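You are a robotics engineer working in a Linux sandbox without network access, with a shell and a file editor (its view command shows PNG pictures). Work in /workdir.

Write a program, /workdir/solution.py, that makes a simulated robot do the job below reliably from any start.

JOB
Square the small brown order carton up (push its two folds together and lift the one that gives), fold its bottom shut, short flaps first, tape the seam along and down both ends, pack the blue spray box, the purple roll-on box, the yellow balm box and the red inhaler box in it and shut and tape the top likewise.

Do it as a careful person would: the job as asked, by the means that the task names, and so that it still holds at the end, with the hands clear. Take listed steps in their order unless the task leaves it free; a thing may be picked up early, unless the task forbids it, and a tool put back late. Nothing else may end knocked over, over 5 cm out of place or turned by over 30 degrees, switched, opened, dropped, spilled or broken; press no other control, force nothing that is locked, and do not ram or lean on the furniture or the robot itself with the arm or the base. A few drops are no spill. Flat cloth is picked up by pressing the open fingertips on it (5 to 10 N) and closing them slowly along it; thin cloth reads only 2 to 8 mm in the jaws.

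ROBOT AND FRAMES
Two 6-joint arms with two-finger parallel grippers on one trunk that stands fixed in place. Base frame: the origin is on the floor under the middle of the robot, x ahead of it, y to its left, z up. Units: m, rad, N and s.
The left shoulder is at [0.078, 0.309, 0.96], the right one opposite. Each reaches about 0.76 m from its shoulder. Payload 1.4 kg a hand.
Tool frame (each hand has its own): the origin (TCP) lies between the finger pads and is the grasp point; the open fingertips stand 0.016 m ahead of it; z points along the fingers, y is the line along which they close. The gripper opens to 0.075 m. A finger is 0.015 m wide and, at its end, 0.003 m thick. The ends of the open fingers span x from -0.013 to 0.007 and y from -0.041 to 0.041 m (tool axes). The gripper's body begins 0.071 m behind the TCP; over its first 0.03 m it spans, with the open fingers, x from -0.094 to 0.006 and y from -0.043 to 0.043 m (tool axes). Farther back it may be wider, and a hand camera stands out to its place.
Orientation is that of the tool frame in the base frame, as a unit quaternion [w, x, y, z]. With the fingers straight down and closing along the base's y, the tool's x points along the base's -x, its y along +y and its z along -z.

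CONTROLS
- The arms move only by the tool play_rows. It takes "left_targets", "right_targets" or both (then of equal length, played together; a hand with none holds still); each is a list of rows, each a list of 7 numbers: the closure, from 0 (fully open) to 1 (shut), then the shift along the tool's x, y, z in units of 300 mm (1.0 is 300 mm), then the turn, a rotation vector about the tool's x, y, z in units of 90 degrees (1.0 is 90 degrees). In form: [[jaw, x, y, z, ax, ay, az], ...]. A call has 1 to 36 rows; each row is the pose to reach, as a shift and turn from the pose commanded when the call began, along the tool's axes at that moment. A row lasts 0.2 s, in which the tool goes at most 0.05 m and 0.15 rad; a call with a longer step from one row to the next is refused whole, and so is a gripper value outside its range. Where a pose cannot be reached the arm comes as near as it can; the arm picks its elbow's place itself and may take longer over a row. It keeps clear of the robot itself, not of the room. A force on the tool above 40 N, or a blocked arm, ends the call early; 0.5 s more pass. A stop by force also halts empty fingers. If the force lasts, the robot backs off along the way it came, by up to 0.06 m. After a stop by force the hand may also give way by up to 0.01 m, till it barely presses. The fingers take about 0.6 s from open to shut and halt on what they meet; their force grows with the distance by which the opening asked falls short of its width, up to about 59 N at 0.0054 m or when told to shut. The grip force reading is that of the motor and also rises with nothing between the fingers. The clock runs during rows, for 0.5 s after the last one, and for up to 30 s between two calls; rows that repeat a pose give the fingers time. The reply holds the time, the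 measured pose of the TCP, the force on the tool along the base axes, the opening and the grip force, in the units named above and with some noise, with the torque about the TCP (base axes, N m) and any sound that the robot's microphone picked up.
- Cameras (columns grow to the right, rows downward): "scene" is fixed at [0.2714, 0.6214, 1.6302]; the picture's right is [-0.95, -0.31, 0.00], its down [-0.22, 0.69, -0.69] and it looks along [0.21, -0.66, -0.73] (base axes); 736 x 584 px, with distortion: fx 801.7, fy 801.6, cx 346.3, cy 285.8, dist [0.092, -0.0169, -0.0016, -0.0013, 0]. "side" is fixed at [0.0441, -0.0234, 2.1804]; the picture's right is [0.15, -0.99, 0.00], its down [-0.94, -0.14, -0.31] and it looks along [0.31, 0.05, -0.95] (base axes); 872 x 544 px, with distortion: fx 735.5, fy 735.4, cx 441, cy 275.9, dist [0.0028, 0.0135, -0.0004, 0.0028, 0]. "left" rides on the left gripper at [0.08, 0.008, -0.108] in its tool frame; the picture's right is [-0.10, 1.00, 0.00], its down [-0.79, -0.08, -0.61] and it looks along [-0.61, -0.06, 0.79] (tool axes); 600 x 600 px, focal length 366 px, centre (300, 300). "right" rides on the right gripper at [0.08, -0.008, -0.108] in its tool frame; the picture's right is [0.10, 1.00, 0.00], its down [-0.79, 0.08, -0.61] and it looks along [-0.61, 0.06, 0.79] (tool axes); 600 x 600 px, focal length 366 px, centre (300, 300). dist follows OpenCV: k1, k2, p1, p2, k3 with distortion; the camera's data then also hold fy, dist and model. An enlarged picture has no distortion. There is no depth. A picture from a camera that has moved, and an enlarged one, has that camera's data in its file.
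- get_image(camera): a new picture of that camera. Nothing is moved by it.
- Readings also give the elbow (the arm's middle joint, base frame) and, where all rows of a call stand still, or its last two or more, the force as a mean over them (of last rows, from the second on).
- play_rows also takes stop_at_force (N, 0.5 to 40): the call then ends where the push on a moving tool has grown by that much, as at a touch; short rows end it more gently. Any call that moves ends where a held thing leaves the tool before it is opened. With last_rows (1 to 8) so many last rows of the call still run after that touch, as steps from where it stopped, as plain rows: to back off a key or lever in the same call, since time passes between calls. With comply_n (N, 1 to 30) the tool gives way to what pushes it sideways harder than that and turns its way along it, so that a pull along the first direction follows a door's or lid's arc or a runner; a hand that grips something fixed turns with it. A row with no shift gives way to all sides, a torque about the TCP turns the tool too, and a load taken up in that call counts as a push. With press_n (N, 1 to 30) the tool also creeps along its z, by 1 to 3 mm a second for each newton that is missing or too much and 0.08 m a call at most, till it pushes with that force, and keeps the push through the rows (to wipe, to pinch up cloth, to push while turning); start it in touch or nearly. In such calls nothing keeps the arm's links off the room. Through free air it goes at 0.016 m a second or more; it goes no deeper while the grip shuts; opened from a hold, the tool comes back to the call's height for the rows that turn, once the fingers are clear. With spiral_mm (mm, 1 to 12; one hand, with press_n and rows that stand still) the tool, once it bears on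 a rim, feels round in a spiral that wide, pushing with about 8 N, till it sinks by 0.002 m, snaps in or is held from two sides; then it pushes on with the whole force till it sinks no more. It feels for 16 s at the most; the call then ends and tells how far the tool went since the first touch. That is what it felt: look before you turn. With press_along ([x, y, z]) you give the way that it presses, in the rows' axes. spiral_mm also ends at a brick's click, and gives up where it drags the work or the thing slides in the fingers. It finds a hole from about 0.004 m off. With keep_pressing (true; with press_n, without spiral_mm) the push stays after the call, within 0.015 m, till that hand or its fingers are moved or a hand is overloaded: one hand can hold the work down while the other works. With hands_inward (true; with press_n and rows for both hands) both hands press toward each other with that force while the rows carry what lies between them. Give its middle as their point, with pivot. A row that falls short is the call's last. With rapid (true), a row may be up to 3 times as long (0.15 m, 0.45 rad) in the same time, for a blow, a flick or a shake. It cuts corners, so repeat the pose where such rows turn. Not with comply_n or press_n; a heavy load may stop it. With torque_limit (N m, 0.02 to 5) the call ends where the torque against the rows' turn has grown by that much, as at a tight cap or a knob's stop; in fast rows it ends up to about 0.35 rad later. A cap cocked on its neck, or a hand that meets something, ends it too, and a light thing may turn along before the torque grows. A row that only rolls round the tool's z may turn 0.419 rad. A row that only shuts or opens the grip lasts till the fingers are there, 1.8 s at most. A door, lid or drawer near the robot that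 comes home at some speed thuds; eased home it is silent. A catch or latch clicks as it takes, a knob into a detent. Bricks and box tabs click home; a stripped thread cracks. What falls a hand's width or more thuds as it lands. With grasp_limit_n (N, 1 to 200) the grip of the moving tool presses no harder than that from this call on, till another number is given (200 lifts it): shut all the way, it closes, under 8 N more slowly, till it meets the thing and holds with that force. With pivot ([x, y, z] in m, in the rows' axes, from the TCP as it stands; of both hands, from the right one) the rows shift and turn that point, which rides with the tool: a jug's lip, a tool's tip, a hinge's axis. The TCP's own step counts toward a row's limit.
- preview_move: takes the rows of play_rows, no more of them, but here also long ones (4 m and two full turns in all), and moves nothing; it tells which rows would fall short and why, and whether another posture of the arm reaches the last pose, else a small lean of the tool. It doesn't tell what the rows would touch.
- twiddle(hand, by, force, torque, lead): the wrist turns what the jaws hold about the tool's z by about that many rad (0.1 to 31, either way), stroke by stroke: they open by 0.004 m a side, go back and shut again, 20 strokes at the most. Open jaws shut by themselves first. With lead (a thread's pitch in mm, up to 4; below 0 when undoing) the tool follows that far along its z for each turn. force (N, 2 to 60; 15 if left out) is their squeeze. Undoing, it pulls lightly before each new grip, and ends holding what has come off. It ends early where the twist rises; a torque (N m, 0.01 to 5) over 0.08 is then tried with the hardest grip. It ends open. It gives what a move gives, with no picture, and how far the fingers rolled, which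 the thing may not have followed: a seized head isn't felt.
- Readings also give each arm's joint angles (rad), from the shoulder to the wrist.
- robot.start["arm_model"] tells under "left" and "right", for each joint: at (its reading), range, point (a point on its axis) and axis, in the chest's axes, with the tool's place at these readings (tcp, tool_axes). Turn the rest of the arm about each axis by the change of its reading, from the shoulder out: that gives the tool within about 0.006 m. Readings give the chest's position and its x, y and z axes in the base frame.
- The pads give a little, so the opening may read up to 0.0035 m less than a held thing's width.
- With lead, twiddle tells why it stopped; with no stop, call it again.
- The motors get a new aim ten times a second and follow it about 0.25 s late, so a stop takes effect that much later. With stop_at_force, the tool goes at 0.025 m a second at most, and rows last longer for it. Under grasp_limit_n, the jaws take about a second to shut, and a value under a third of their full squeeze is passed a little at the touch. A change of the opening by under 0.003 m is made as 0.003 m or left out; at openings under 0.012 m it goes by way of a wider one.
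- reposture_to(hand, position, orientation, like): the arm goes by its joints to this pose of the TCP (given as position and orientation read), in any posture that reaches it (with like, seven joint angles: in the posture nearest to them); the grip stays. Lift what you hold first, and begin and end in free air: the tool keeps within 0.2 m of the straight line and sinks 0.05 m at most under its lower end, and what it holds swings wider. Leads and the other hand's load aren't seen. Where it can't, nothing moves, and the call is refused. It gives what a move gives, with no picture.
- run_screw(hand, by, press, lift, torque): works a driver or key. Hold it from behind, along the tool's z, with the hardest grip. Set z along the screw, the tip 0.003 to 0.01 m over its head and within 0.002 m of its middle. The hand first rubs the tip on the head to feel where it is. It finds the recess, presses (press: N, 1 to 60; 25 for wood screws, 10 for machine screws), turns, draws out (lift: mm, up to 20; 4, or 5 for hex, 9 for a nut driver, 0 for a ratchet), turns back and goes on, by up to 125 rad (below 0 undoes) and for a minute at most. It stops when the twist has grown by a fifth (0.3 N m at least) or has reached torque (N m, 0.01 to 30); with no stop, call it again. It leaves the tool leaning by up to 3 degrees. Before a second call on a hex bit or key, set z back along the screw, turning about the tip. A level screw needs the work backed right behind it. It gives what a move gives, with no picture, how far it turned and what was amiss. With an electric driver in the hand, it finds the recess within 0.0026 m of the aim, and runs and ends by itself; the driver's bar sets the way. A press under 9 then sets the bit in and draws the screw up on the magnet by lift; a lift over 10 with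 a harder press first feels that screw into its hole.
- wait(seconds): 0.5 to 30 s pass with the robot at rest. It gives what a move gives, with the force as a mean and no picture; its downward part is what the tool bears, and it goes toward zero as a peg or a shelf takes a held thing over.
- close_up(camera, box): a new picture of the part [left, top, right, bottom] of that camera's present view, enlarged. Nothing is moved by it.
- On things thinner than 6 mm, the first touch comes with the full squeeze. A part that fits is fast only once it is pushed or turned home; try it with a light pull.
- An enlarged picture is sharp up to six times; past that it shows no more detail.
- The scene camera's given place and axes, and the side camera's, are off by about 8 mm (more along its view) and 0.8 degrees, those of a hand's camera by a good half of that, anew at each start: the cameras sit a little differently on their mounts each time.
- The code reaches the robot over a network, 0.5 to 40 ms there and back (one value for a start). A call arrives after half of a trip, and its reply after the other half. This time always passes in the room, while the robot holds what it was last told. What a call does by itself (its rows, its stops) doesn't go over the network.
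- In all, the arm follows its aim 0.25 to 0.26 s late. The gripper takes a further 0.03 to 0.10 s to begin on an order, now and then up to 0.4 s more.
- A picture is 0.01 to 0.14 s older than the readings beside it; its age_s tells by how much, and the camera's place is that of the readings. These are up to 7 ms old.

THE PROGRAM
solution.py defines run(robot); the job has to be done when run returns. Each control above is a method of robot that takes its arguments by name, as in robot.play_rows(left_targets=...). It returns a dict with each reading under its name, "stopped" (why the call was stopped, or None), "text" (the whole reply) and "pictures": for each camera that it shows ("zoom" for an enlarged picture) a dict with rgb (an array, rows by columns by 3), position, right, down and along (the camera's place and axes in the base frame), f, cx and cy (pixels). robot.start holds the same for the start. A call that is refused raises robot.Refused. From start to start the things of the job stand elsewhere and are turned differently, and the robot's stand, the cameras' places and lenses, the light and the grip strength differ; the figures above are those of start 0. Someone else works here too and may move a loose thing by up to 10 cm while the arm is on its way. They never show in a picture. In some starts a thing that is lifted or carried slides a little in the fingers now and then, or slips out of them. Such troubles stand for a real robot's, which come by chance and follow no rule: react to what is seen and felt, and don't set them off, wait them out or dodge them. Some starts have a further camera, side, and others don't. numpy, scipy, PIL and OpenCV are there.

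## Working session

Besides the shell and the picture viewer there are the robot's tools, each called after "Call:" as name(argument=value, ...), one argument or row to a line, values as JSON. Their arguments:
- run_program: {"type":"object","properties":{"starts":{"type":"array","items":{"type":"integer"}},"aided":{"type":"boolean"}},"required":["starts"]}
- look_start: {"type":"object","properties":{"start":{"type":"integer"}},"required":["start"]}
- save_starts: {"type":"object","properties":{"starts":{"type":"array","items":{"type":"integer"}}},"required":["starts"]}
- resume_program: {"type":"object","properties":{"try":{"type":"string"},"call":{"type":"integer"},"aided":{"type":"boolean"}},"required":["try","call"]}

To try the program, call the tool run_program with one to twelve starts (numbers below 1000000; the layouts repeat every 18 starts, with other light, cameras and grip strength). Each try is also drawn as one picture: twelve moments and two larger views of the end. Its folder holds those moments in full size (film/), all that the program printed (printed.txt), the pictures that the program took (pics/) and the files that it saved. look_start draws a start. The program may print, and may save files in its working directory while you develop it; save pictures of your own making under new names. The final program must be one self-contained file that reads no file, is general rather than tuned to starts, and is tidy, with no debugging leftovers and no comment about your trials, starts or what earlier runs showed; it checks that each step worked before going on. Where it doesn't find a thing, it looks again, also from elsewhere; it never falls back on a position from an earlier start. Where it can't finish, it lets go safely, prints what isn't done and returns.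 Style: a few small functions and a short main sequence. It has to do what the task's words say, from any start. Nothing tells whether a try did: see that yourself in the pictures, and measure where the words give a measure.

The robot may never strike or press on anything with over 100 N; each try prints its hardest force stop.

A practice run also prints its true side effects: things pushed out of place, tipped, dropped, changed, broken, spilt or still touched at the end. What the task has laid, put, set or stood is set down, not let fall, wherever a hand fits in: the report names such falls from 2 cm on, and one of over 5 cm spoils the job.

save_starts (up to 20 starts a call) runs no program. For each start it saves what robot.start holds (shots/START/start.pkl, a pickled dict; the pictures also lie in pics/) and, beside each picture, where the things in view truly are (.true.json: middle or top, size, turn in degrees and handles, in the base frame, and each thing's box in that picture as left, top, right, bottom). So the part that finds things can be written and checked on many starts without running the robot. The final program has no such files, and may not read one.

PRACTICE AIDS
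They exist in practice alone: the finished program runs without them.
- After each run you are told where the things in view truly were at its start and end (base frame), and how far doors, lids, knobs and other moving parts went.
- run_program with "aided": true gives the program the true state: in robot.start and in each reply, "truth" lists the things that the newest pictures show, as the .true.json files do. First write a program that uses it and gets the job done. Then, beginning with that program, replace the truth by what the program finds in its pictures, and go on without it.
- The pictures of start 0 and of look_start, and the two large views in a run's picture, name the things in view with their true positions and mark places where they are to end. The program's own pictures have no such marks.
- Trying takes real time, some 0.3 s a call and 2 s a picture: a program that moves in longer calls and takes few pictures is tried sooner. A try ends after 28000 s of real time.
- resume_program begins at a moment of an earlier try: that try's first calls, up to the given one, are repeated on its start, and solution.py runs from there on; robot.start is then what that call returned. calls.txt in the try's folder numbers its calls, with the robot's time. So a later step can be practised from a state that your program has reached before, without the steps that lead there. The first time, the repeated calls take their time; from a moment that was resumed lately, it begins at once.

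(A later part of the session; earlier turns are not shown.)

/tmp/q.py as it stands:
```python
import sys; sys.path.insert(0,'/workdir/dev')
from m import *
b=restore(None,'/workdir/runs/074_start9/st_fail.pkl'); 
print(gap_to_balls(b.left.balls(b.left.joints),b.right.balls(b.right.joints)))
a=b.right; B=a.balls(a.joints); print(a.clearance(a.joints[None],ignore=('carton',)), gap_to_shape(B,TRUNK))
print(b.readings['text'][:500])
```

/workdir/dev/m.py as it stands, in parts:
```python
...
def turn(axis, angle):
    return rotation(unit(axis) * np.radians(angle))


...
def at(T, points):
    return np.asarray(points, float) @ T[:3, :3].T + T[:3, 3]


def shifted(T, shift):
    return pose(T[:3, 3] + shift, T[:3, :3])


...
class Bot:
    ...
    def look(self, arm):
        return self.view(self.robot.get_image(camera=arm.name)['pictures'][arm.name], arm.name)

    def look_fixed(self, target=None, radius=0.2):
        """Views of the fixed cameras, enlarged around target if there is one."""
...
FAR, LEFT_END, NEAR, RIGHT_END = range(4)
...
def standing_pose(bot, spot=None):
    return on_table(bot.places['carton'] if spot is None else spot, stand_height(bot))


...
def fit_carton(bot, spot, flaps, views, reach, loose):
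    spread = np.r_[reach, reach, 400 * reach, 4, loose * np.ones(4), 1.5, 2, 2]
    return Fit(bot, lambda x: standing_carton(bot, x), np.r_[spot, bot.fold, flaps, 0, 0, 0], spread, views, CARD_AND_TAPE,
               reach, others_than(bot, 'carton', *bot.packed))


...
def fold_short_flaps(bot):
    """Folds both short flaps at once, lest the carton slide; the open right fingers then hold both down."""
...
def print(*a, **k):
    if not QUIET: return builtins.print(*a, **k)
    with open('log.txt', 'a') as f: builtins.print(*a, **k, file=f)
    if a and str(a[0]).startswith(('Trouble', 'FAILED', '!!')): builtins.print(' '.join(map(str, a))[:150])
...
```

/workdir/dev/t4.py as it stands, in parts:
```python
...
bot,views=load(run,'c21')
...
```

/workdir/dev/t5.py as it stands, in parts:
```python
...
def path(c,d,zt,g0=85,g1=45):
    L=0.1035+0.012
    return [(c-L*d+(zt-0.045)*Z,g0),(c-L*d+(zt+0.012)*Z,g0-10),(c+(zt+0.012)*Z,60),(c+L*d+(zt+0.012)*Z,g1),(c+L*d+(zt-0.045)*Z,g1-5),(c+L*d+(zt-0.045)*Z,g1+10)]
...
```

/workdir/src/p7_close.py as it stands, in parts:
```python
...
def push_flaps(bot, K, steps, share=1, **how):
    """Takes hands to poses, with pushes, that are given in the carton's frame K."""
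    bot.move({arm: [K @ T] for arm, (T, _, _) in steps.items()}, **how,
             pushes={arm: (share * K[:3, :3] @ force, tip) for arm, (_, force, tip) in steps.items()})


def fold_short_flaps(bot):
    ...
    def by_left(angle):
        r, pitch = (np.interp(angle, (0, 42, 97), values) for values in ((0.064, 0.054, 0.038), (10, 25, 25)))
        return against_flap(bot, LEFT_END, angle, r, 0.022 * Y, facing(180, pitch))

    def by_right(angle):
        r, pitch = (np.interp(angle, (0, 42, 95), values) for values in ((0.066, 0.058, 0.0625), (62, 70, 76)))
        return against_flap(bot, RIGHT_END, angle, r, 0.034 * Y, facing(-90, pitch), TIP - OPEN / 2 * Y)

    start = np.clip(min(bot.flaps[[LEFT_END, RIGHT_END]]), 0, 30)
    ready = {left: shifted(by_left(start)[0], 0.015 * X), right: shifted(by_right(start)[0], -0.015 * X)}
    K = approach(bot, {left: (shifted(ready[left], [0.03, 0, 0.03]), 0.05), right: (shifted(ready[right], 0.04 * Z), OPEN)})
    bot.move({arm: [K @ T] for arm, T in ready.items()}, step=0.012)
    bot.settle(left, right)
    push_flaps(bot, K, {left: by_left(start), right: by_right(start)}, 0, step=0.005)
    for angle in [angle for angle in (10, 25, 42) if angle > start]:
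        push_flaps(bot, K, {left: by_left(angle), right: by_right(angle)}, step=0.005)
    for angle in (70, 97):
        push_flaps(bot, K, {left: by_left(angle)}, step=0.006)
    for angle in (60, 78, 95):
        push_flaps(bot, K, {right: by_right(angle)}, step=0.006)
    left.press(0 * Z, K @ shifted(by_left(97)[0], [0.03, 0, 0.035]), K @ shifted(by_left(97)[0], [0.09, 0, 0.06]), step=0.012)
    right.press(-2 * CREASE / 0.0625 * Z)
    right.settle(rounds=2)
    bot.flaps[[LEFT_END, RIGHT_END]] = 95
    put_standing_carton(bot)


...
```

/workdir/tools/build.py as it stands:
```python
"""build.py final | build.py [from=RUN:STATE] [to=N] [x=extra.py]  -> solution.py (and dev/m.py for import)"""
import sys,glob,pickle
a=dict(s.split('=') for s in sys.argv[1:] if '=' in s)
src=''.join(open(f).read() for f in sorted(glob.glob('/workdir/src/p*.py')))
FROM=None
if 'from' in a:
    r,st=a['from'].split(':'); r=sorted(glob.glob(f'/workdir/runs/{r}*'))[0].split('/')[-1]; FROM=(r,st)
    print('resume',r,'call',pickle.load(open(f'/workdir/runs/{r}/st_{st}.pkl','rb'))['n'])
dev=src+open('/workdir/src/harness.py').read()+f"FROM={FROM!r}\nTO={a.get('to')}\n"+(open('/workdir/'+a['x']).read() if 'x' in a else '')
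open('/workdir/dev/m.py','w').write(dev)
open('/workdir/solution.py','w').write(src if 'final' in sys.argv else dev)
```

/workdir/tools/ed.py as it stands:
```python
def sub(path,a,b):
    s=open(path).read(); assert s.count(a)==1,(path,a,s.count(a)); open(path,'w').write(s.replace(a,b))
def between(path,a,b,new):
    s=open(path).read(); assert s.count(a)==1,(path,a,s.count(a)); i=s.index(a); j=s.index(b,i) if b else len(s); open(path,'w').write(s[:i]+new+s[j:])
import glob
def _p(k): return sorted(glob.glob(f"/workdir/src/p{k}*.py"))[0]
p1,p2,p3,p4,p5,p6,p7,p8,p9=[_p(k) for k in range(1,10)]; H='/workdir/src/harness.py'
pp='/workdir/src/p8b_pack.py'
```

View /workdir/v/a.png

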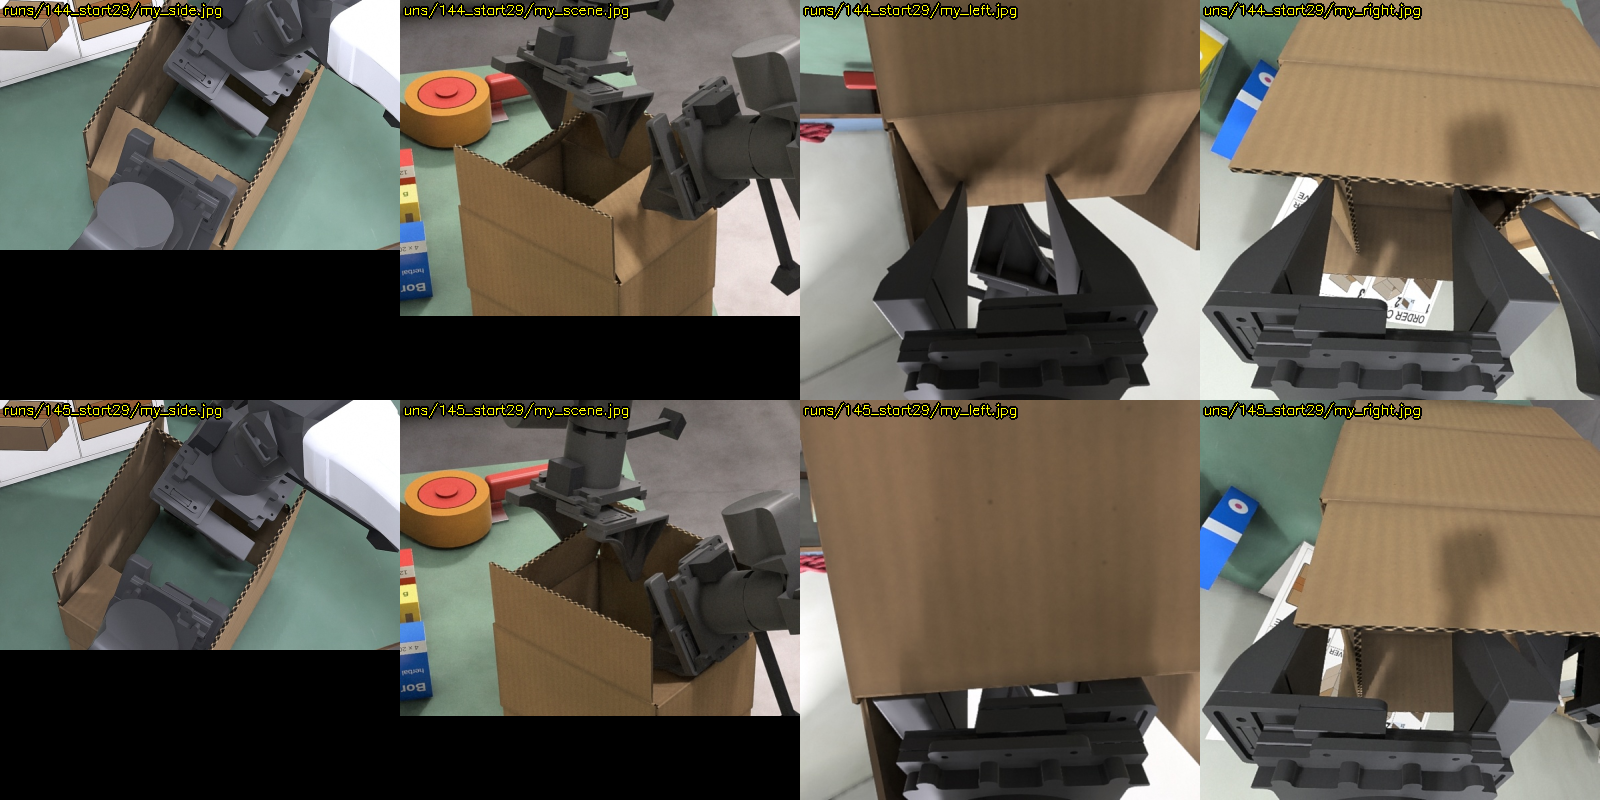

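```bash
cd /workdir && cat > x/s.py <<'EOF'
NEW = False
_af = against_flap
def against_flap(bot, k, angle, *a):
    T, f, tip = _af(bot, k, angle, *a)
    return shifted(T, np.array([0.002, 0, 0.004]) if k == LEFT_END else np.array([0.002, 0, -0.004])), f, tip
import inspect
def extra(bot):
    fold_short_flaps(bot); start = bot.places['carton']
    fit = fit_carton(bot, start, bot.flaps, [bot.look(bot.left)] + bot.look_fixed(at(standing_pose(bot), 0.03 * Z), 0.25), 0.035, 10)
    print('moved', (np.r_[fit.x[:2] - start[:2], 0] @ turn(Z, start[2]) * 1000).round(0), round(fit.x[2] - start[2], 1), fit.x[3:8].round(0), fit.quality)
EOF
python3 tools/build.py from=136_start29:s6 x=x/s.py
```

```text
resume 136_start29 call 366
```

Call:
resume_program(
  try="136_start29",
  call=366,
)

```text
start 29: the program ran to its end; ended at 680 s after 24 calls; force stops 0; side effects: order carton left bottom is still touched; order carton right bottom is still touched; picture: runs/146_start29/film.png
truly, at the start (base frame, m): small brown order carton middle [0.378, -0.242, 0.742], turned -85.0 degrees; blue spray box middle [0.4, 0.143, 0.757], turned -76.0 degrees; small brown order carton inside top [0.332, -0.246, 0.818], turned -85.0 degrees; purple roll-on box middle [0.525, 0.06, 0.757], turned 71.0 degrees; yellow balm box middle [0.32, -0.016, 0.757], turned -87.0 degrees; red inhaler box middle [0.419, -0.032, 0.757], turned 83.0 degrees; small brown order carton left wall middle [0.376, -0.217, 0.748], turned to 2.0 degrees (shut 90.0, open 0.0); small brown order carton left bottom flap middle [0.289, -0.224, 0.748], turned to 0.0 degrees (shut 90.0, open 0.0); small brown order carton front bottom flap middle [0.287, -0.25, 0.742], turned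 to 0.0 degrees (shut 90.0, open 0.0); small brown order carton left top flap middle [0.464, -0.21, 0.748], turned to 0.0 degrees (shut 90.0, open 0.0); small brown order carton front top flap middle [0.469, -0.235, 0.742], turned to 0.0 degrees (shut 90.0, open 0.0); small brown order carton back wall middle [0.391, -0.392, 0.751], turned to 178.0 degrees (shut 90.0, open 0.0); small brown order carton back bottom flap middle [0.3, -0.399, 0.751], turned to 0.0 degrees (shut 90.0, open 0.0); brown gift tray middle [0.55, 0.4, 0.755], turned -90.0 degrees; small brown order carton back top flap middle [0.482, -0.384, 0.751], turned to 0.0 degrees (shut 90.0, open 0.0); carton leaflet middle [0.694, 0.015, 0.873], turned -90.0 degrees
truly, at the end (base frame, m): 
truly, parts that move: small brown order carton left wall turns from 90 (shut) to 0 (open) degrees: 2 at the start, 2 to 2 on the way, 2 at the end; small brown order carton left bottom flap turns from 90 (shut) to 0 (open) degrees: 0 at the start, 0 to 0 on the way, 0 at the end; small brown order carton front bottom flap turns from 90 (shut) to 0 (open) degrees: 0 at the start, 0 to 0 on the way, 0 at the end; small brown order carton left top flap turns from 90 (shut) to 0 (open) degrees: 0 at the start, 0 to 0 on the way, 0 at the end; small brown order carton front top flap turns from 90 (shut) to 0 (open) degrees: 0 at the start, 0 to 0 on the way, 0 at the end; small brown order carton back wall turns from 90 (shut) to 0 (open) degrees: 178 at the start, 178 to 178 on the way, 178 at the end; small brown order carton back bottom flap turns from 90 (shut) to 0 (open) degrees: 0 at the start, 0 to 0 on the way, 0 at the end; small brown order carton back top flap turns from 90 (shut) to 0 (open) degrees: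 0 at the start, 0 to 0 on the way, 0 at the end
  371 carton [  0.411  -0.164 130.64 ] fold 88 [-1.  0.  1. -0.] False  None  q 0.86 [45, 99, 187]
moved [0. 1. 0.] 0.6 [88. -1. 95.  1. 92.] 0.9249146757679181
```

```bash
cd /workdir && cp src/p7_close.py /tmp/p7_old.py && python3 - <<'EOF'
import sys; sys.path.insert(0,'tools')
from ed import *
sub(p7,"""    for angle in [angle for angle in (10, 25, 42) if angle > start]:
        push_flaps(bot, K, {left: by_left(angle), right: by_right(angle)}, step=0.005)
    for angle in (70, 97):
        push_flaps(bot, K, {left: by_left(angle)}, step=0.006)
    for angle in (60, 78, 95):
        push_flaps(bot, K, {right: by_right(angle)}, step=0.006)
""","""    for first, second in ((10, 10), (25, 25), (42, 42), (68, 48), (84, 60), (97, 74), (97, 95)):
        if first > start:
            push_flaps(bot, K, {left: by_left(first), right: by_right(second)}, step=0.005)
""")
EOF
python3 tools/build.py from=136_start29:s6 x=x/s.py
```

```text
resume 136_start29 call 366
```

Call:
resume_program(
  try="136_start29",
  call=366,
)

```text
start 29: the program ran to its end; ended at 678 s after 23 calls; force stops 0; side effects: order carton left bottom is still touched; order carton right bottom is still touched; picture: runs/147_start29/film.png
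truly, at the start (base frame, m): small brown order carton middle [0.378, -0.242, 0.742], turned -85.0 degrees; blue spray box middle [0.4, 0.143, 0.757], turned -76.0 degrees; small brown order carton inside top [0.332, -0.246, 0.818], turned -85.0 degrees; purple roll-on box middle [0.525, 0.06, 0.757], turned 71.0 degrees; yellow balm box middle [0.32, -0.016, 0.757], turned -87.0 degrees; red inhaler box middle [0.419, -0.032, 0.757], turned 83.0 degrees; small brown order carton left wall middle [0.376, -0.217, 0.748], turned to 2.0 degrees (shut 90.0, open 0.0); small brown order carton left bottom flap middle [0.289, -0.224, 0.748], turned to 0.0 degrees (shut 90.0, open 0.0); small brown order carton front bottom flap middle [0.287, -0.25, 0.742], turned to 0.0 degrees (shut 90.0, open 0.0); small brown order carton left top flap middle [0.464, -0.21, 0.748], turned to 0.0 degrees (shut 90.0, open 0.0); small brown order carton front top flap middle [0.469, -0.235, 0.742], turned to 0.0 degrees (shut 90.0, open 0.0); small brown order carton back wall middle [0.391, -0.392, 0.751], turned to 178.0 degrees (shut 90.0, open 0.0); small brown order carton back bottom flap middle [0.3, -0.399, 0.751], turned to 0.0 degrees (shut 90.0, open 0.0); brown gift tray middle [0.55, 0.4, 0.755], turned -90.0 degrees; small brown order carton back top flap middle [0.482, -0.384, 0.751], turned to 0.0 degrees (shut 90.0, open 0.0); carton leaflet middle [0.694, 0.015, 0.873], turned -90.0 degrees
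truly, at the end (base frame, m): 
truly, parts that move: small brown order carton left wall turns from 90 (shut) to 0 (open) degrees: 2 at the start, 2 to 2 on the way, 2 at the end; small brown order carton left bottom flap turns from 90 (shut) to 0 (open) degrees: 0 at the start, 0 to 0 on the way, 0 at the end; small brown order carton front bottom flap turns from 90 (shut) to 0 (open) degrees: 0 at the start, 0 to 0 on the way, 0 at the end; small brown order carton left top flap turns from 90 (shut) to 0 (open) degrees: 0 at the start, 0 to 0 on the way, 0 at the end; small brown order carton front top flap turns from 90 (shut) to 0 (open) degrees: 0 at the start, 0 to 0 on the way, 0 at the end; small brown order carton back wall turns from 90 (shut) to 0 (open) degrees: 178 at the start, 178 to 178 on the way, 178 at the end; small brown order carton back bottom flap turns from 90 (shut) to 0 (open) degrees: 0 at the start, 0 to 0 on the way, 0 at the end; small brown order carton back top flap turns from 90 (shut) to 0 (open) degrees: 0 at the start, 0 to 0 on the way, 0 at the end
  371 carton [  0.411  -0.164 130.661] fold 88 [-1.  0.  0. -0.] False  None  q 0.86 [47, 100, 191]
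moved [0. 2. 0.] 0.6 [87. -1. 95.  1. 92.] 0.9285714285714286
```

```bash
cd /workdir && wc -l src/*.py && ls runs | tail -12 && cat x/f.py x/ns.py x/q.py
```

```text
   215 src/harness.py
   149 src/p1_geometry.py
   443 src/p2_arm.py
   247 src/p3_vision.py
   391 src/p4_things.py
   418 src/p5_boxes.py
   174 src/p6_square.py
   344 src/p7_close.py
   235 src/p8_tape.py
   142 src/p8b_pack.py
    73 src/p9_main.py
  2831 total
136_start29
137_start18
138_start18
139_start25
140_start25
141_start25
142_start29
143_start29
144_start29
145_start29
146_start29
147_start29
_mv = Bot.move
def _mv2(bot, *a, **k):
    try: _mv(bot, *a, **k)
    finally:
        st = [f.name for f in traceback.extract_stack()]
        if 'push_folds' in st and bot.left.push[0].any():
            out = []
            for x in bot.arms:
                A = np.linalg.inv(x.jacobian(x.aim).T)
                out.append('%s F%s %.0f push%s lead%s trim%s off%s' % (x.name[0], x.reading('contact_force').round(0), np.linalg.norm(x.reading('contact_force')), x.push[0].round(0), (A @ (x.lead * STIFFNESS))[:3].round(0), (A @ (x.trim * STIFFNESS))[:3].round(0), ((x.place - x.goal)[:3, 3] * 1000).round(0)))
            print(short(str(bot.robot.n) + ' ' + ' | '.join(out)))
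Bot.move = _mv2
_pf = push_folds
def push_folds(bot, h):
    try: _pf(bot, h)
    finally: print('q', bot.left.aim.round(2), bot.right.aim.round(2))
_tk = Bot.take
def _tk2(bot, reply, rows=1):
    if reply['stopped']:
        print(reply['text'][:900]); print('before', bot.left.reading('position'), bot.right.reading('position'), bot.left.command[:3, 3], bot.right.command[:3, 3])
        for cam in ('side', 'scene'):
            v = View(bot.robot.get_image(camera=cam)['pictures'][cam]); c = v.project(np.array([0.39, -0.02, 0.78])); h = np.array([110, 90])
            cv2.imwrite('my_%s.jpg' % cam, bot.robot.close_up(camera=cam, box=np.r_[c - h, c + h].astype(int).tolist())['pictures']['zoom']['rgb'][..., ::-1])
    _tk(bot, reply, rows)
Bot.take = _tk2
def extra(bot):
    bring_carton_back(bot); push_folds(bot, 0.008); bot.wait(2); track_lying_carton(bot, *bot.arms)
QUIET = True
_bi = Bot.__init__
def _bi2(s, robot):
    _bi(s, robot); s.fixed.pop('side', None)
Bot.__init__ = _bi2
QUIET = True
```

```bash
cd /workdir && cat src/p4*.py
```

```text
# ---------------------------------------------------------------------------- the things

LONG, WIDE, CARD, FLAP, SLOT = 0.2, 0.15, 0.0035, 0.076, 0.003
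LONG_WALL, SHORT_WALL = 0.106, 0.098
FLAT_CARTON = (LONG + WIDE, LONG_WALL + 2 * FLAP, 0.009)
CARD_COLOUR = np.array([1.23, 1.03, 0.74])
CARD_AND_TAPE = ('brown', 'orange')
BOX = np.array([0.128, 0.035, 0.082])
BOXES = ('blue', 'purple', 'yellow', 'red')
TABLE_TOP = np.array([0.52, 0.98])
LEAFLET, LEAFLET_LEAN = (0.193, 0.42, 0.267), 30
ROLL, ROLLER = np.array([0.037, 0.0085, 0]), np.array([0.1415, -0.0505, 0])
HANDLE = np.array([-0.0885, -0.017, -0.002])
GUN_LEVEL = 0.029
FINGERTIPS = np.array([[0.0067, -0.039, 0.0127], [0.0067, 0.039, 0.0127]])


def on_table(spot, height=0):
    """The pose for x, y and heading."""
    return pose([spot[0], spot[1], TABLE + height], turn(Z, spot[2]))


def spot_of(T):
    return np.r_[T[:2, 3], heading_of(T[:3, 0])]


def carton_shape(T, fold=90, upper=(0, 0, 0, 0), lower=(0, 0, 0, 0)):
    """Walls and flaps round T's z axis, in the order -y, +x, +y, -x; the long walls lie along x."""
    sides, parts = (LONG * X, WIDE * way(fold)), []
    for k, sign in enumerate((1, 1, -1, -1)):
        width, height = (WIDE, SHORT_WALL) if k % 2 else (LONG, LONG_WALL)
        along = sign * sides[k % 2] / width
        out = np.array([along[1], -along[0], 0])
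        middle = sides[1 - k % 2] * (sign if k % 2 else -sign) / 2 + out * CARD / 2
        parts.append((pose(middle, np.column_stack([along, Z, out])), (width, height, CARD)))
        for end, angle in ((1, np.radians(upper[k])), (-1, np.radians(lower[k]))):
            free, face = end * Z * np.cos(angle) - out * np.sin(angle), end * out * np.cos(angle) + Z * np.sin(angle)
            parts.append((pose(middle + (end * Z * height + free * FLAP) / 2, np.column_stack([along, free, face])),
                          (width - 2 * SLOT, FLAP, CARD)))
    return moved(blocks(*parts), T)


def lying_pose(spot, fold):
    """The carton on a long wall, with the end that is to be uppermost to the right of the heading."""
    return on_table(spot, CARD + WIDE * way(fold)[1] / 2) @ pose(0, turn(X, 90))


def lying_carton(spot, fold=2, shut=False):
    return carton_shape(lying_pose(spot, fold), fold, lower=[90 * shut] * 4)


def box_size(flat):
    return BOX[[0, 2, 1]] if flat else BOX


def box_shape(spot, flat):
    return block_on_table(spot, box_size(flat))


def leaflet_shape(spot):
    depth, width, height = LEAFLET
    slope = turn(Y, LEAFLET_LEAN - 90)
    length = height / slope[2, 0]
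    return blocks((on_table(spot) @ pose(-depth / 2 * X, slope) @ pose(length / 2 * X), (length, width, 0.002)))


def block_on_table(spot, size):
    return blocks((on_table(spot, size[2] / 2), size))


def gun_shape(T):
    """The tape roll and the handle."""
    roll = [(pose(ROLL, turn(Z, angle)), (0.1075, 0.0142, 0.05)) for angle in range(0, 180, 15)]
    return moved(blocks(*roll, (pose(HANDLE), (0.13, 0.021, 0.033))), T)


def gun_bulk(T):
    return moved(blocks((pose(ROLL), (0.11, 0.11, 0.058)), (pose(HANDLE), (0.13, 0.025, 0.036)),
                        (pose([0.12, -0.035, 0]), (0.07, 0.06, 0.058))), T)


# ---------------------------------------------------------------------------- getting bearings

def rest_pose(arm):
    return pose([0.18, -0.55 * arm.side, 1.05], facing(-65 * arm.side, 72))


def rest(*arms):
    for arm in arms:
        arm.travel(rest_pose(arm))


def viewpoints(arm, target, distances=(0.25, 0.4), slopes=(35, 85), headings=(0, 360), margin=0.04):
    """Free postures from which the hand's camera sees target above the fingers."""
    random, count = np.random.default_rng(int(arm.bot.readings['t'])), 8000
    angles = random.uniform([headings[0], 90 + slopes[0], 0], [headings[1], 90 + slopes[1], 360], (count, 3))
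    cameras = np.tile(np.eye(4), (count, 1, 1))
    cameras[:, :3, :3] = Rotation.from_euler('ZYZ', angles, degrees=True).as_matrix()
    cameras[:, :3, 3] = target - cameras[:, :3, 2] * random.uniform(*distances, (count, 1))
    off_centre = hinge(0, random.uniform(-0.35, -0.15, count), 0) @ hinge(1, random.uniform(-0.2, 0.2, count), 0)
    q, room = arm.solve(cameras @ off_centre @ inverse(arm.mount))
    q = q[room > 0.1][:400]
    return q[arm.clearance(q) > margin] if len(q) else q


def many_viewpoints(arm, target, count):
    """Varied postures to see target from, as near and steep as the arm's reach allows."""
    for farthest, flattest in ((0.42, 35), (0.52, 28), (0.62, 22)):
        postures = viewpoints(arm, target, (0.27, farthest), (flattest, 85))
        if len(postures) > 100:
            break
    check(len(postures) > count, 'the %s arm has no place to look from' % arm.name)
    return varied(postures, arm.aim, count)


def look_at(arm, target, unlike=None, **limits):
    """Takes a picture of target from the nearest good posture, on another side than unlike."""
    postures = viewpoints(arm, target, **limits)
    check(len(postures), 'the %s arm has no place to look from' % arm.name)
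    cost = np.linalg.norm((postures - arm.aim) * [2, 2, 2, 1, 1, 0.7], axis=1)
    if unlike is not None:
        eyes = (arm.tool(postures) @ arm.mount)[:, :3, 3]
        cost -= 15 * np.linalg.norm(eyes - unlike.place[:3, 3], axis=1).clip(0, 0.2)
    arm.travel(arm.tool(postures[cost.argmin()]))
    return arm.bot.look(arm)


def varied(postures, start, count):
    """Some postures that differ much from each other, in an order that is quick to go through."""
    chosen, tour = [postures[np.abs(postures - start).max(1).argmin()]], [start]
    while len(chosen) < count:
        nearest = np.linalg.norm((postures[:, None] - chosen) * [2, 1.5, 1.5, 1, 1, 0.7], axis=2).min(1)
        chosen.append(postures[nearest.argmax()])
    while chosen:
        tour.append(chosen.pop(np.abs(np.array(chosen) - tour[-1]).max(1).argmin()))
    return tour[1:]


def balance_colours(bot, view, spot):
    """Learns a camera's colour cast from the card."""
    patch = np.random.default_rng(0).uniform(-0.1, 0.1, (200, 3)) * [1, 1, 0]
    points = at(on_table(spot, 0.009), patch)
    if view.shows(points).sum() > 20:
        tint = np.median(view.sample(view.rgb, view.project(points[view.shows(points)])), axis=0) / CARD_COLOUR
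        bot.tints[view.camera] = np.clip(bot.tints.get(view.camera, 1) * tint / tint.mean(), 0.85, 1.15)


def fingertip_pixels(arm, views):
    """Where the open fingers end in a hand's pictures: they are what stays dark in all of them."""
    brightest, pixels = np.max([view.rgb.max(-1) for view in views], 0), []
    for column, row in views[0].project(FINGERTIPS, arm.lens).round().astype(int) - 50:
        window = brightest[row:row + 100, column:column + 100]
        light = np.median(window[:20])
        dark = cv2.morphologyEx(ramp(window, 0.7 * light, 0.55 * light), cv2.MORPH_OPEN, np.ones((3, 3)))
        widths = dark.sum(1)
        top = np.argmax(widths > 3)
        check(top > 0, 'the fingertips are not clearly seen')
        pixels.append((column + np.average(np.arange(100), weights=dark[top:top + 4].sum(0)),
                       row + top - (widths[top] - 3) / (widths[top] - widths[top - 1])))
    return np.array(pixels)


def fingertip_equations(bot, arm, views):
    """What the fingertips in a hand's pictures tell of the errors, linearised."""
    def pixels(errors):
        return views[0].project(FINGERTIPS, arm.fixtures(errors[18 * bot.arms.index(arm):][:18])[1]).ravel() / 1.5

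    rates = np.column_stack([pixels(bot.errors + step) - pixels(bot.errors) for step in 1e-5 * np.eye(48)]) / 1e-5
    return rates, fingertip_pixels(arm, views).ravel() / 1.5 - pixels(bot.errors) + rates @ bot.errors


def find_flat_carton(bot, views):
    """Of the brown patches in the views, the spot of the one that has the carton's outline."""
    grid, fits = Map(), []
    brown = grid.colour(views, ('brown',), [FLAT_CARTON[2]]) - grid.colour(views, ('green',), [FLAT_CARTON[2]])
    for _ in range(3):
        score, (x, y, heading) = grid.search(brown, FLAT_CARTON)
        brown[cells_in(grid, (x, y, heading), FLAT_CARTON[:2])] = 0
        if score > 0.4:
            fits.append(Fit(bot, lying_carton, [x, y, wrap(heading + 90, 180) - 90], [0.02, 0.02, 5], views, ('brown',), 0.03))
    check(fits, 'the flat carton is not in sight')
    return max(fits, key=lambda fit: fit.support * fit.quality).x


def put_flat_carton(bot, spot):
    bot.places['carton'], bot.obstacles['carton'] = spot, block_on_table(spot, FLAT_CARTON)


def sight(bot, view, shape, reach):
    """Whether a view shows the shape well; the calibration learns from it if so."""
    fit = Fit(bot, lambda _: shape, [], [], [view], ('brown',), reach)
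    if fit.quality > 0.5 and fit.support > 60:
        fit.teach()
        return True


def settle_calibration(bot, spot, views, equations):
    """Weighs all views of the carton and the fingertips together; gives the carton's spot."""
    rates, seen = (np.concatenate(part) for part in zip(*equations))
    covariance = np.linalg.inv(rates.T @ rates + np.diag(ERROR_SPREAD ** -2))
    bot.root = np.linalg.cholesky(covariance)
    pull = np.linalg.solve(bot.root, covariance @ rates.T @ seen - bot.errors)
    fit = Fit(bot, lying_carton, spot, [0.03, 0.03, 5], views, ('brown',), 0.008, pull=pull)
    check(np.mean(np.array(fit.hits) < 0.4 * np.array(fit.totals)) < 0.2, 'the views of the carton do not agree')
    fit.teach()
    return fit.x


def calibrate(bot):
    """Looks at the flat carton from many postures to learn the errors of arms and cameras."""
    bot.obstacles = {'unknown': blocks((pose([0.5, 0, TABLE]), (1, 2, 0.2)), (pose([0.8, 0, 1]), (0.45, 2, 0.6)))}
    bot.errors, bot.root = 0 * bot.errors, np.diag(ERROR_SPREAD)
    bot.learn(0 * bot.errors, np.eye(len(bot.errors)))
    rest(*bot.arms)
    spot = find_flat_carton(bot, bot.look_fixed())
    middle, shape, equations = np.r_[spot[:2], TABLE], lying_carton(spot), []
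    views = [view for view in bot.look_fixed(middle, 0.25) if sight(bot, view, shape, 0.035)]
    for arm in bot.arms:
        own = []
        for q in many_viewpoints(arm, middle, 8):
            arm.travel(arm.tool(q), OPEN)
            view = bot.look(arm)
            own += [view] if sight(bot, view, shape, 0.025 if len(own) > 1 else 0.07) else []
        check(len(own) > 4, 'the %s camera saw too little of the carton' % arm.name)
        equations.append(fingertip_equations(bot, arm, own))
        views += own
        rest(arm)
    put_flat_carton(bot, settle_calibration(bot, spot, views, equations))
    for view in {view.camera: view for view in views}.values():
        balance_colours(bot, view, bot.places['carton'])


def rectangle_round(cells):
    """The rectangle round points along whose sides most of them lie: its spot and size, short side first."""
    def flush(heading):
        local = cells @ turn(Z, heading)[:2, :2]
        return (np.minimum(local - local.min(0), local.max(0) - local) < 0.012).sum() * (np.diff(np.ptp(local, axis=0))[0] > 0)

    heading = max(np.arange(-90, 90, 0.5), key=flush)
    R = turn(Z, heading)[:2, :2]
    return np.r_[R @ ((cells @ R).min(0) + (cells @ R).max(0)) / 2, heading], np.ptp(cells @ R, axis=0)


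def cells_in(grid, spot, size):
    return (np.abs(at(inverse(on_table(spot)), grid.points)[..., :2]) < np.array(size) / 2).all(-1)


def find_table(bot, views):
    """The table's frame has its origin in the middle of the front edge and x pointing inward."""
    grid = Map()
    green = cv2.morphologyEx(np.uint8(grid.colour(views, ('green',), [0]) > 0.45), cv2.MORPH_OPEN, np.ones((5, 5)))
    score, rough = grid.search(green, TABLE_TOP, range(-90, 90, 2))
    check(score > 0.15, 'the table is not in sight')
    middle, size = rectangle_round(grid.points[(green > 0) & cells_in(grid, rough, TABLE_TOP + 0.04)][:, :2])
    check(np.abs(size - TABLE_TOP).max() < 0.05, 'the edges of the table are not clearly seen')
    bot.table = on_table(middle) @ pose(-TABLE_TOP[0] / 2 * X)
    bot.obstacles['table'] = blocks((on_table(middle, -0.1), (TABLE_TOP[0] + 0.01, 2.5, 0.2)))
    card = grid.colour(views, ('white',), [0]) - 3 * grid.colour(views, ('green',), [0])
    _, spot = grid.search(card * cells_in(grid, middle, TABLE_TOP), LEAFLET, [middle[2]])
    bot.places['leaflet'] = Fit(bot, leaflet_shape, spot, [0.02, 0.02, 3], views, ('white',), 0.03).x
    bot.obstacles['leaflet'] = joined([leaflet_shape(bot.places['leaflet']),
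                                       block_on_table(bot.places['leaflet'], LEAFLET[:2] + (0.02,))])
    bot.obstacles['wall'] = blocks((bot.table @ pose((TABLE_TOP[0] + 0.1) * X), (0.2, 2.5, 2)))


def others_than(bot, *names):
    return joined([shape for name, shape in bot.obstacles.items() if name not in names + ('table', 'wall', 'unknown')])


@contextlib.contextmanager
def supposing(bot, **shapes):
    known, bot.obstacles = bot.obstacles, bot.obstacles | shapes
    try:
        yield
    finally:
        bot.obstacles = known


def gun_candidates(views, near):
    """Rough spots of the tape gun: the orange roll's place, and the red handle's way from there."""
    grid = Map() if near is None else Map(near[:2], (0.3, 0.3))
    roll = grid.cover(grid.colour(views, ('orange', 'red'), [0.01, 0.03, 0.05]), (0.09, 0.09), 0)
    roll = np.minimum(roll, 3 * grid.cover(grid.colour(views, ('orange',), [0.01, 0.03, 0.05]), (0.09, 0.09), 0))
    middle = grid.points.reshape(-1, 3)[roll.argmax()]
    spots = [np.r_[(middle - turn(Z, heading) @ ROLL)[:2], heading] for heading in range(-180, 180, 4)]
    handle = HANDLE + np.linspace(-0.06, 0.06, 13)[:, None] * X
    red = np.array([[np.prod(view.share(at(on_table(spot, GUN_LEVEL), handle), 'red')) for view in views] for spot in spots])
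    best = red.sum(1).argmax()
    return [spots[best]] * bool(roll.max() > 0.35 and red[best].max() > 4) + [near] * (near is not None)


def find_gun(bot, views, near=None):
    fits = [Fit(bot, lambda s: gun_shape(on_table(s, GUN_LEVEL)), spot, [0.02, 0.02, 10], views, ('orange', 'red'), 0.015)
            for spot in gun_candidates(views, near)]
    fits = [fit for fit in fits if fit.support > 30 and fit.quality > 0.6 and (fit.doubt < [0.003, 0.003, 2]).all()]
    check(fits, 'the tape gun is not clearly seen')
    spot = max(fits, key=lambda fit: fit.support * fit.quality).x
    bot.places['gun'], bot.obstacles['gun'] = spot, gun_bulk(on_table(spot, GUN_LEVEL))


def search_gun(bot, views, near=None):
    """Finds the tape gun in the views, or else in new ones."""
    for slopes in ((45, 85), (30, 60)):
        with contextlib.suppress(Trouble):
            return find_gun(bot, views, near)
        target = at(bot.table, [0.2, 0.15 - TABLE_TOP[1] / 2, 0]) if near is None else on_table(near)[:3, 3]
        views = [look_at(bot.right, target, distances=(0.3, 0.5), slopes=slopes)] + bot.look_fixed()
    find_gun(bot, views)


def box_candidates(bot, colour, views):
    """Rough spots where the views show a box of this colour on the table, standing or flat."""
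    grid = Map()
    allowed = cells_in(grid, spot_of(bot.table @ pose((TABLE_TOP[0] / 2 - 0.02) * X)), TABLE_TOP + [0.04, 0.08])
    allowed &= gap_to_shape(np.insert(grid.points + (TABLE + GUN_LEVEL) * Z, 3, 0, -1)[:, :, None], bot.obstacles['gun']) > 0.01
    for flat in (False, True):
        size = box_size(flat)
        heights = size[2] * np.array([0.2, 0.5, 0.9])
        values = (grid.colour(views, (colour,), heights) - grid.colour(views, ('green',), heights)) * allowed
        score, spot = grid.search(values, size)
        if score > 0.15:
            yield spot, flat


def fit_box(bot, colour, spot, flat, views, reach):
    return Fit(bot, lambda s: box_shape(s, flat), spot, [reach, reach, 800 * reach], views, (colour, 'white'), reach,
               others_than(bot, colour))


def accept_box(bot, colour, fit, flat, least):
    if fit.quality > least and fit.support > 40 and (fit.doubt < [0.003, 0.003, 2]).all():
        put_box(bot, colour, fit.x, flat)
        if fit.quality > 0.6:
            fit.teach()
        return True


def find_box(bot, colour, views):
    """Whether the views show the box clearly anywhere on the table."""
    fits = [(fit_box(bot, colour, spot, flat, views, 0.018), flat) for spot, flat in box_candidates(bot, colour, views)]
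    return fits and accept_box(bot, colour, *max(fits, key=lambda found: found[0].quality), 0.45)


def put_box(bot, colour, spot, flat):
    bot.places[colour], bot.flat[colour], bot.obstacles[colour] = spot, flat, box_shape(spot, flat)


def look_round(bot, target, slopes):
    """Two close views of target by the nearer arm, which keeps above all boxes, and the fixed views."""
    arm = min(bot.arms, key=lambda a: np.linalg.norm(a.shoulder - target))
    with supposing(bot, unknown=bot.obstacles.get('unknown', blocks((bot.table, (2, 2, 0.18))))):
        views = [look_at(arm, target, distances=(0.25, 0.45), slopes=slopes)]
        views.append(look_at(arm, target, views[0], distances=(0.25, 0.45), slopes=slopes))
        rest(*bot.arms)
    return views + bot.look_fixed()


def search_box(bot, colour, views):
    """Finds a box in the views, or else in new ones."""
    for slopes in ((45, 85), (30, 60), (65, 88), None):
        if find_box(bot, colour, views):
            return
        check(slopes, 'the %s box is not to be found' % colour)
        spots = [spot for spot, _ in box_candidates(bot, colour, views)] + [bot.places.get(colour, [0.45, 0.1])]
        views = look_round(bot, np.r_[spots[0][:2], TABLE + 0.03], slopes)


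def track_box(bot, colour, *arms):
    """Looks at a box where it should be, and farther afield if it is not there."""
    spot, flat = bot.places[colour], bot.flat[colour]
    views = [bot.look(arm) for arm in arms] + bot.look_fixed(on_table(spot, 0.03)[:3, 3])
    if not accept_box(bot, colour, fit_box(bot, colour, spot, flat, views, 0.012), flat, 0.55):
        search_box(bot, colour, views)


def survey(bot):
    """Finds the table, the leaflet, the tape gun and the boxes."""
    carton, views = on_table(bot.places['carton']), bot.look_fixed()
    for arm in bot.arms:
        target = np.r_[0.9 * bot.places['carton'][0], carton[1, 3] - 0.33 * arm.side, TABLE]
        for q in varied(viewpoints(arm, target, (0.33, 0.45), (45, 85)), arm.aim, 3 - arm.side):
            arm.travel(arm.tool(q))
            views.append(bot.look(arm))
        rest(arm)
    find_table(bot, views)
    search_gun(bot, views)
    for colour in [colour for colour in BOXES if not find_box(bot, colour, views)]:
        search_box(bot, colour, views)
    del bot.obstacles['unknown']
```

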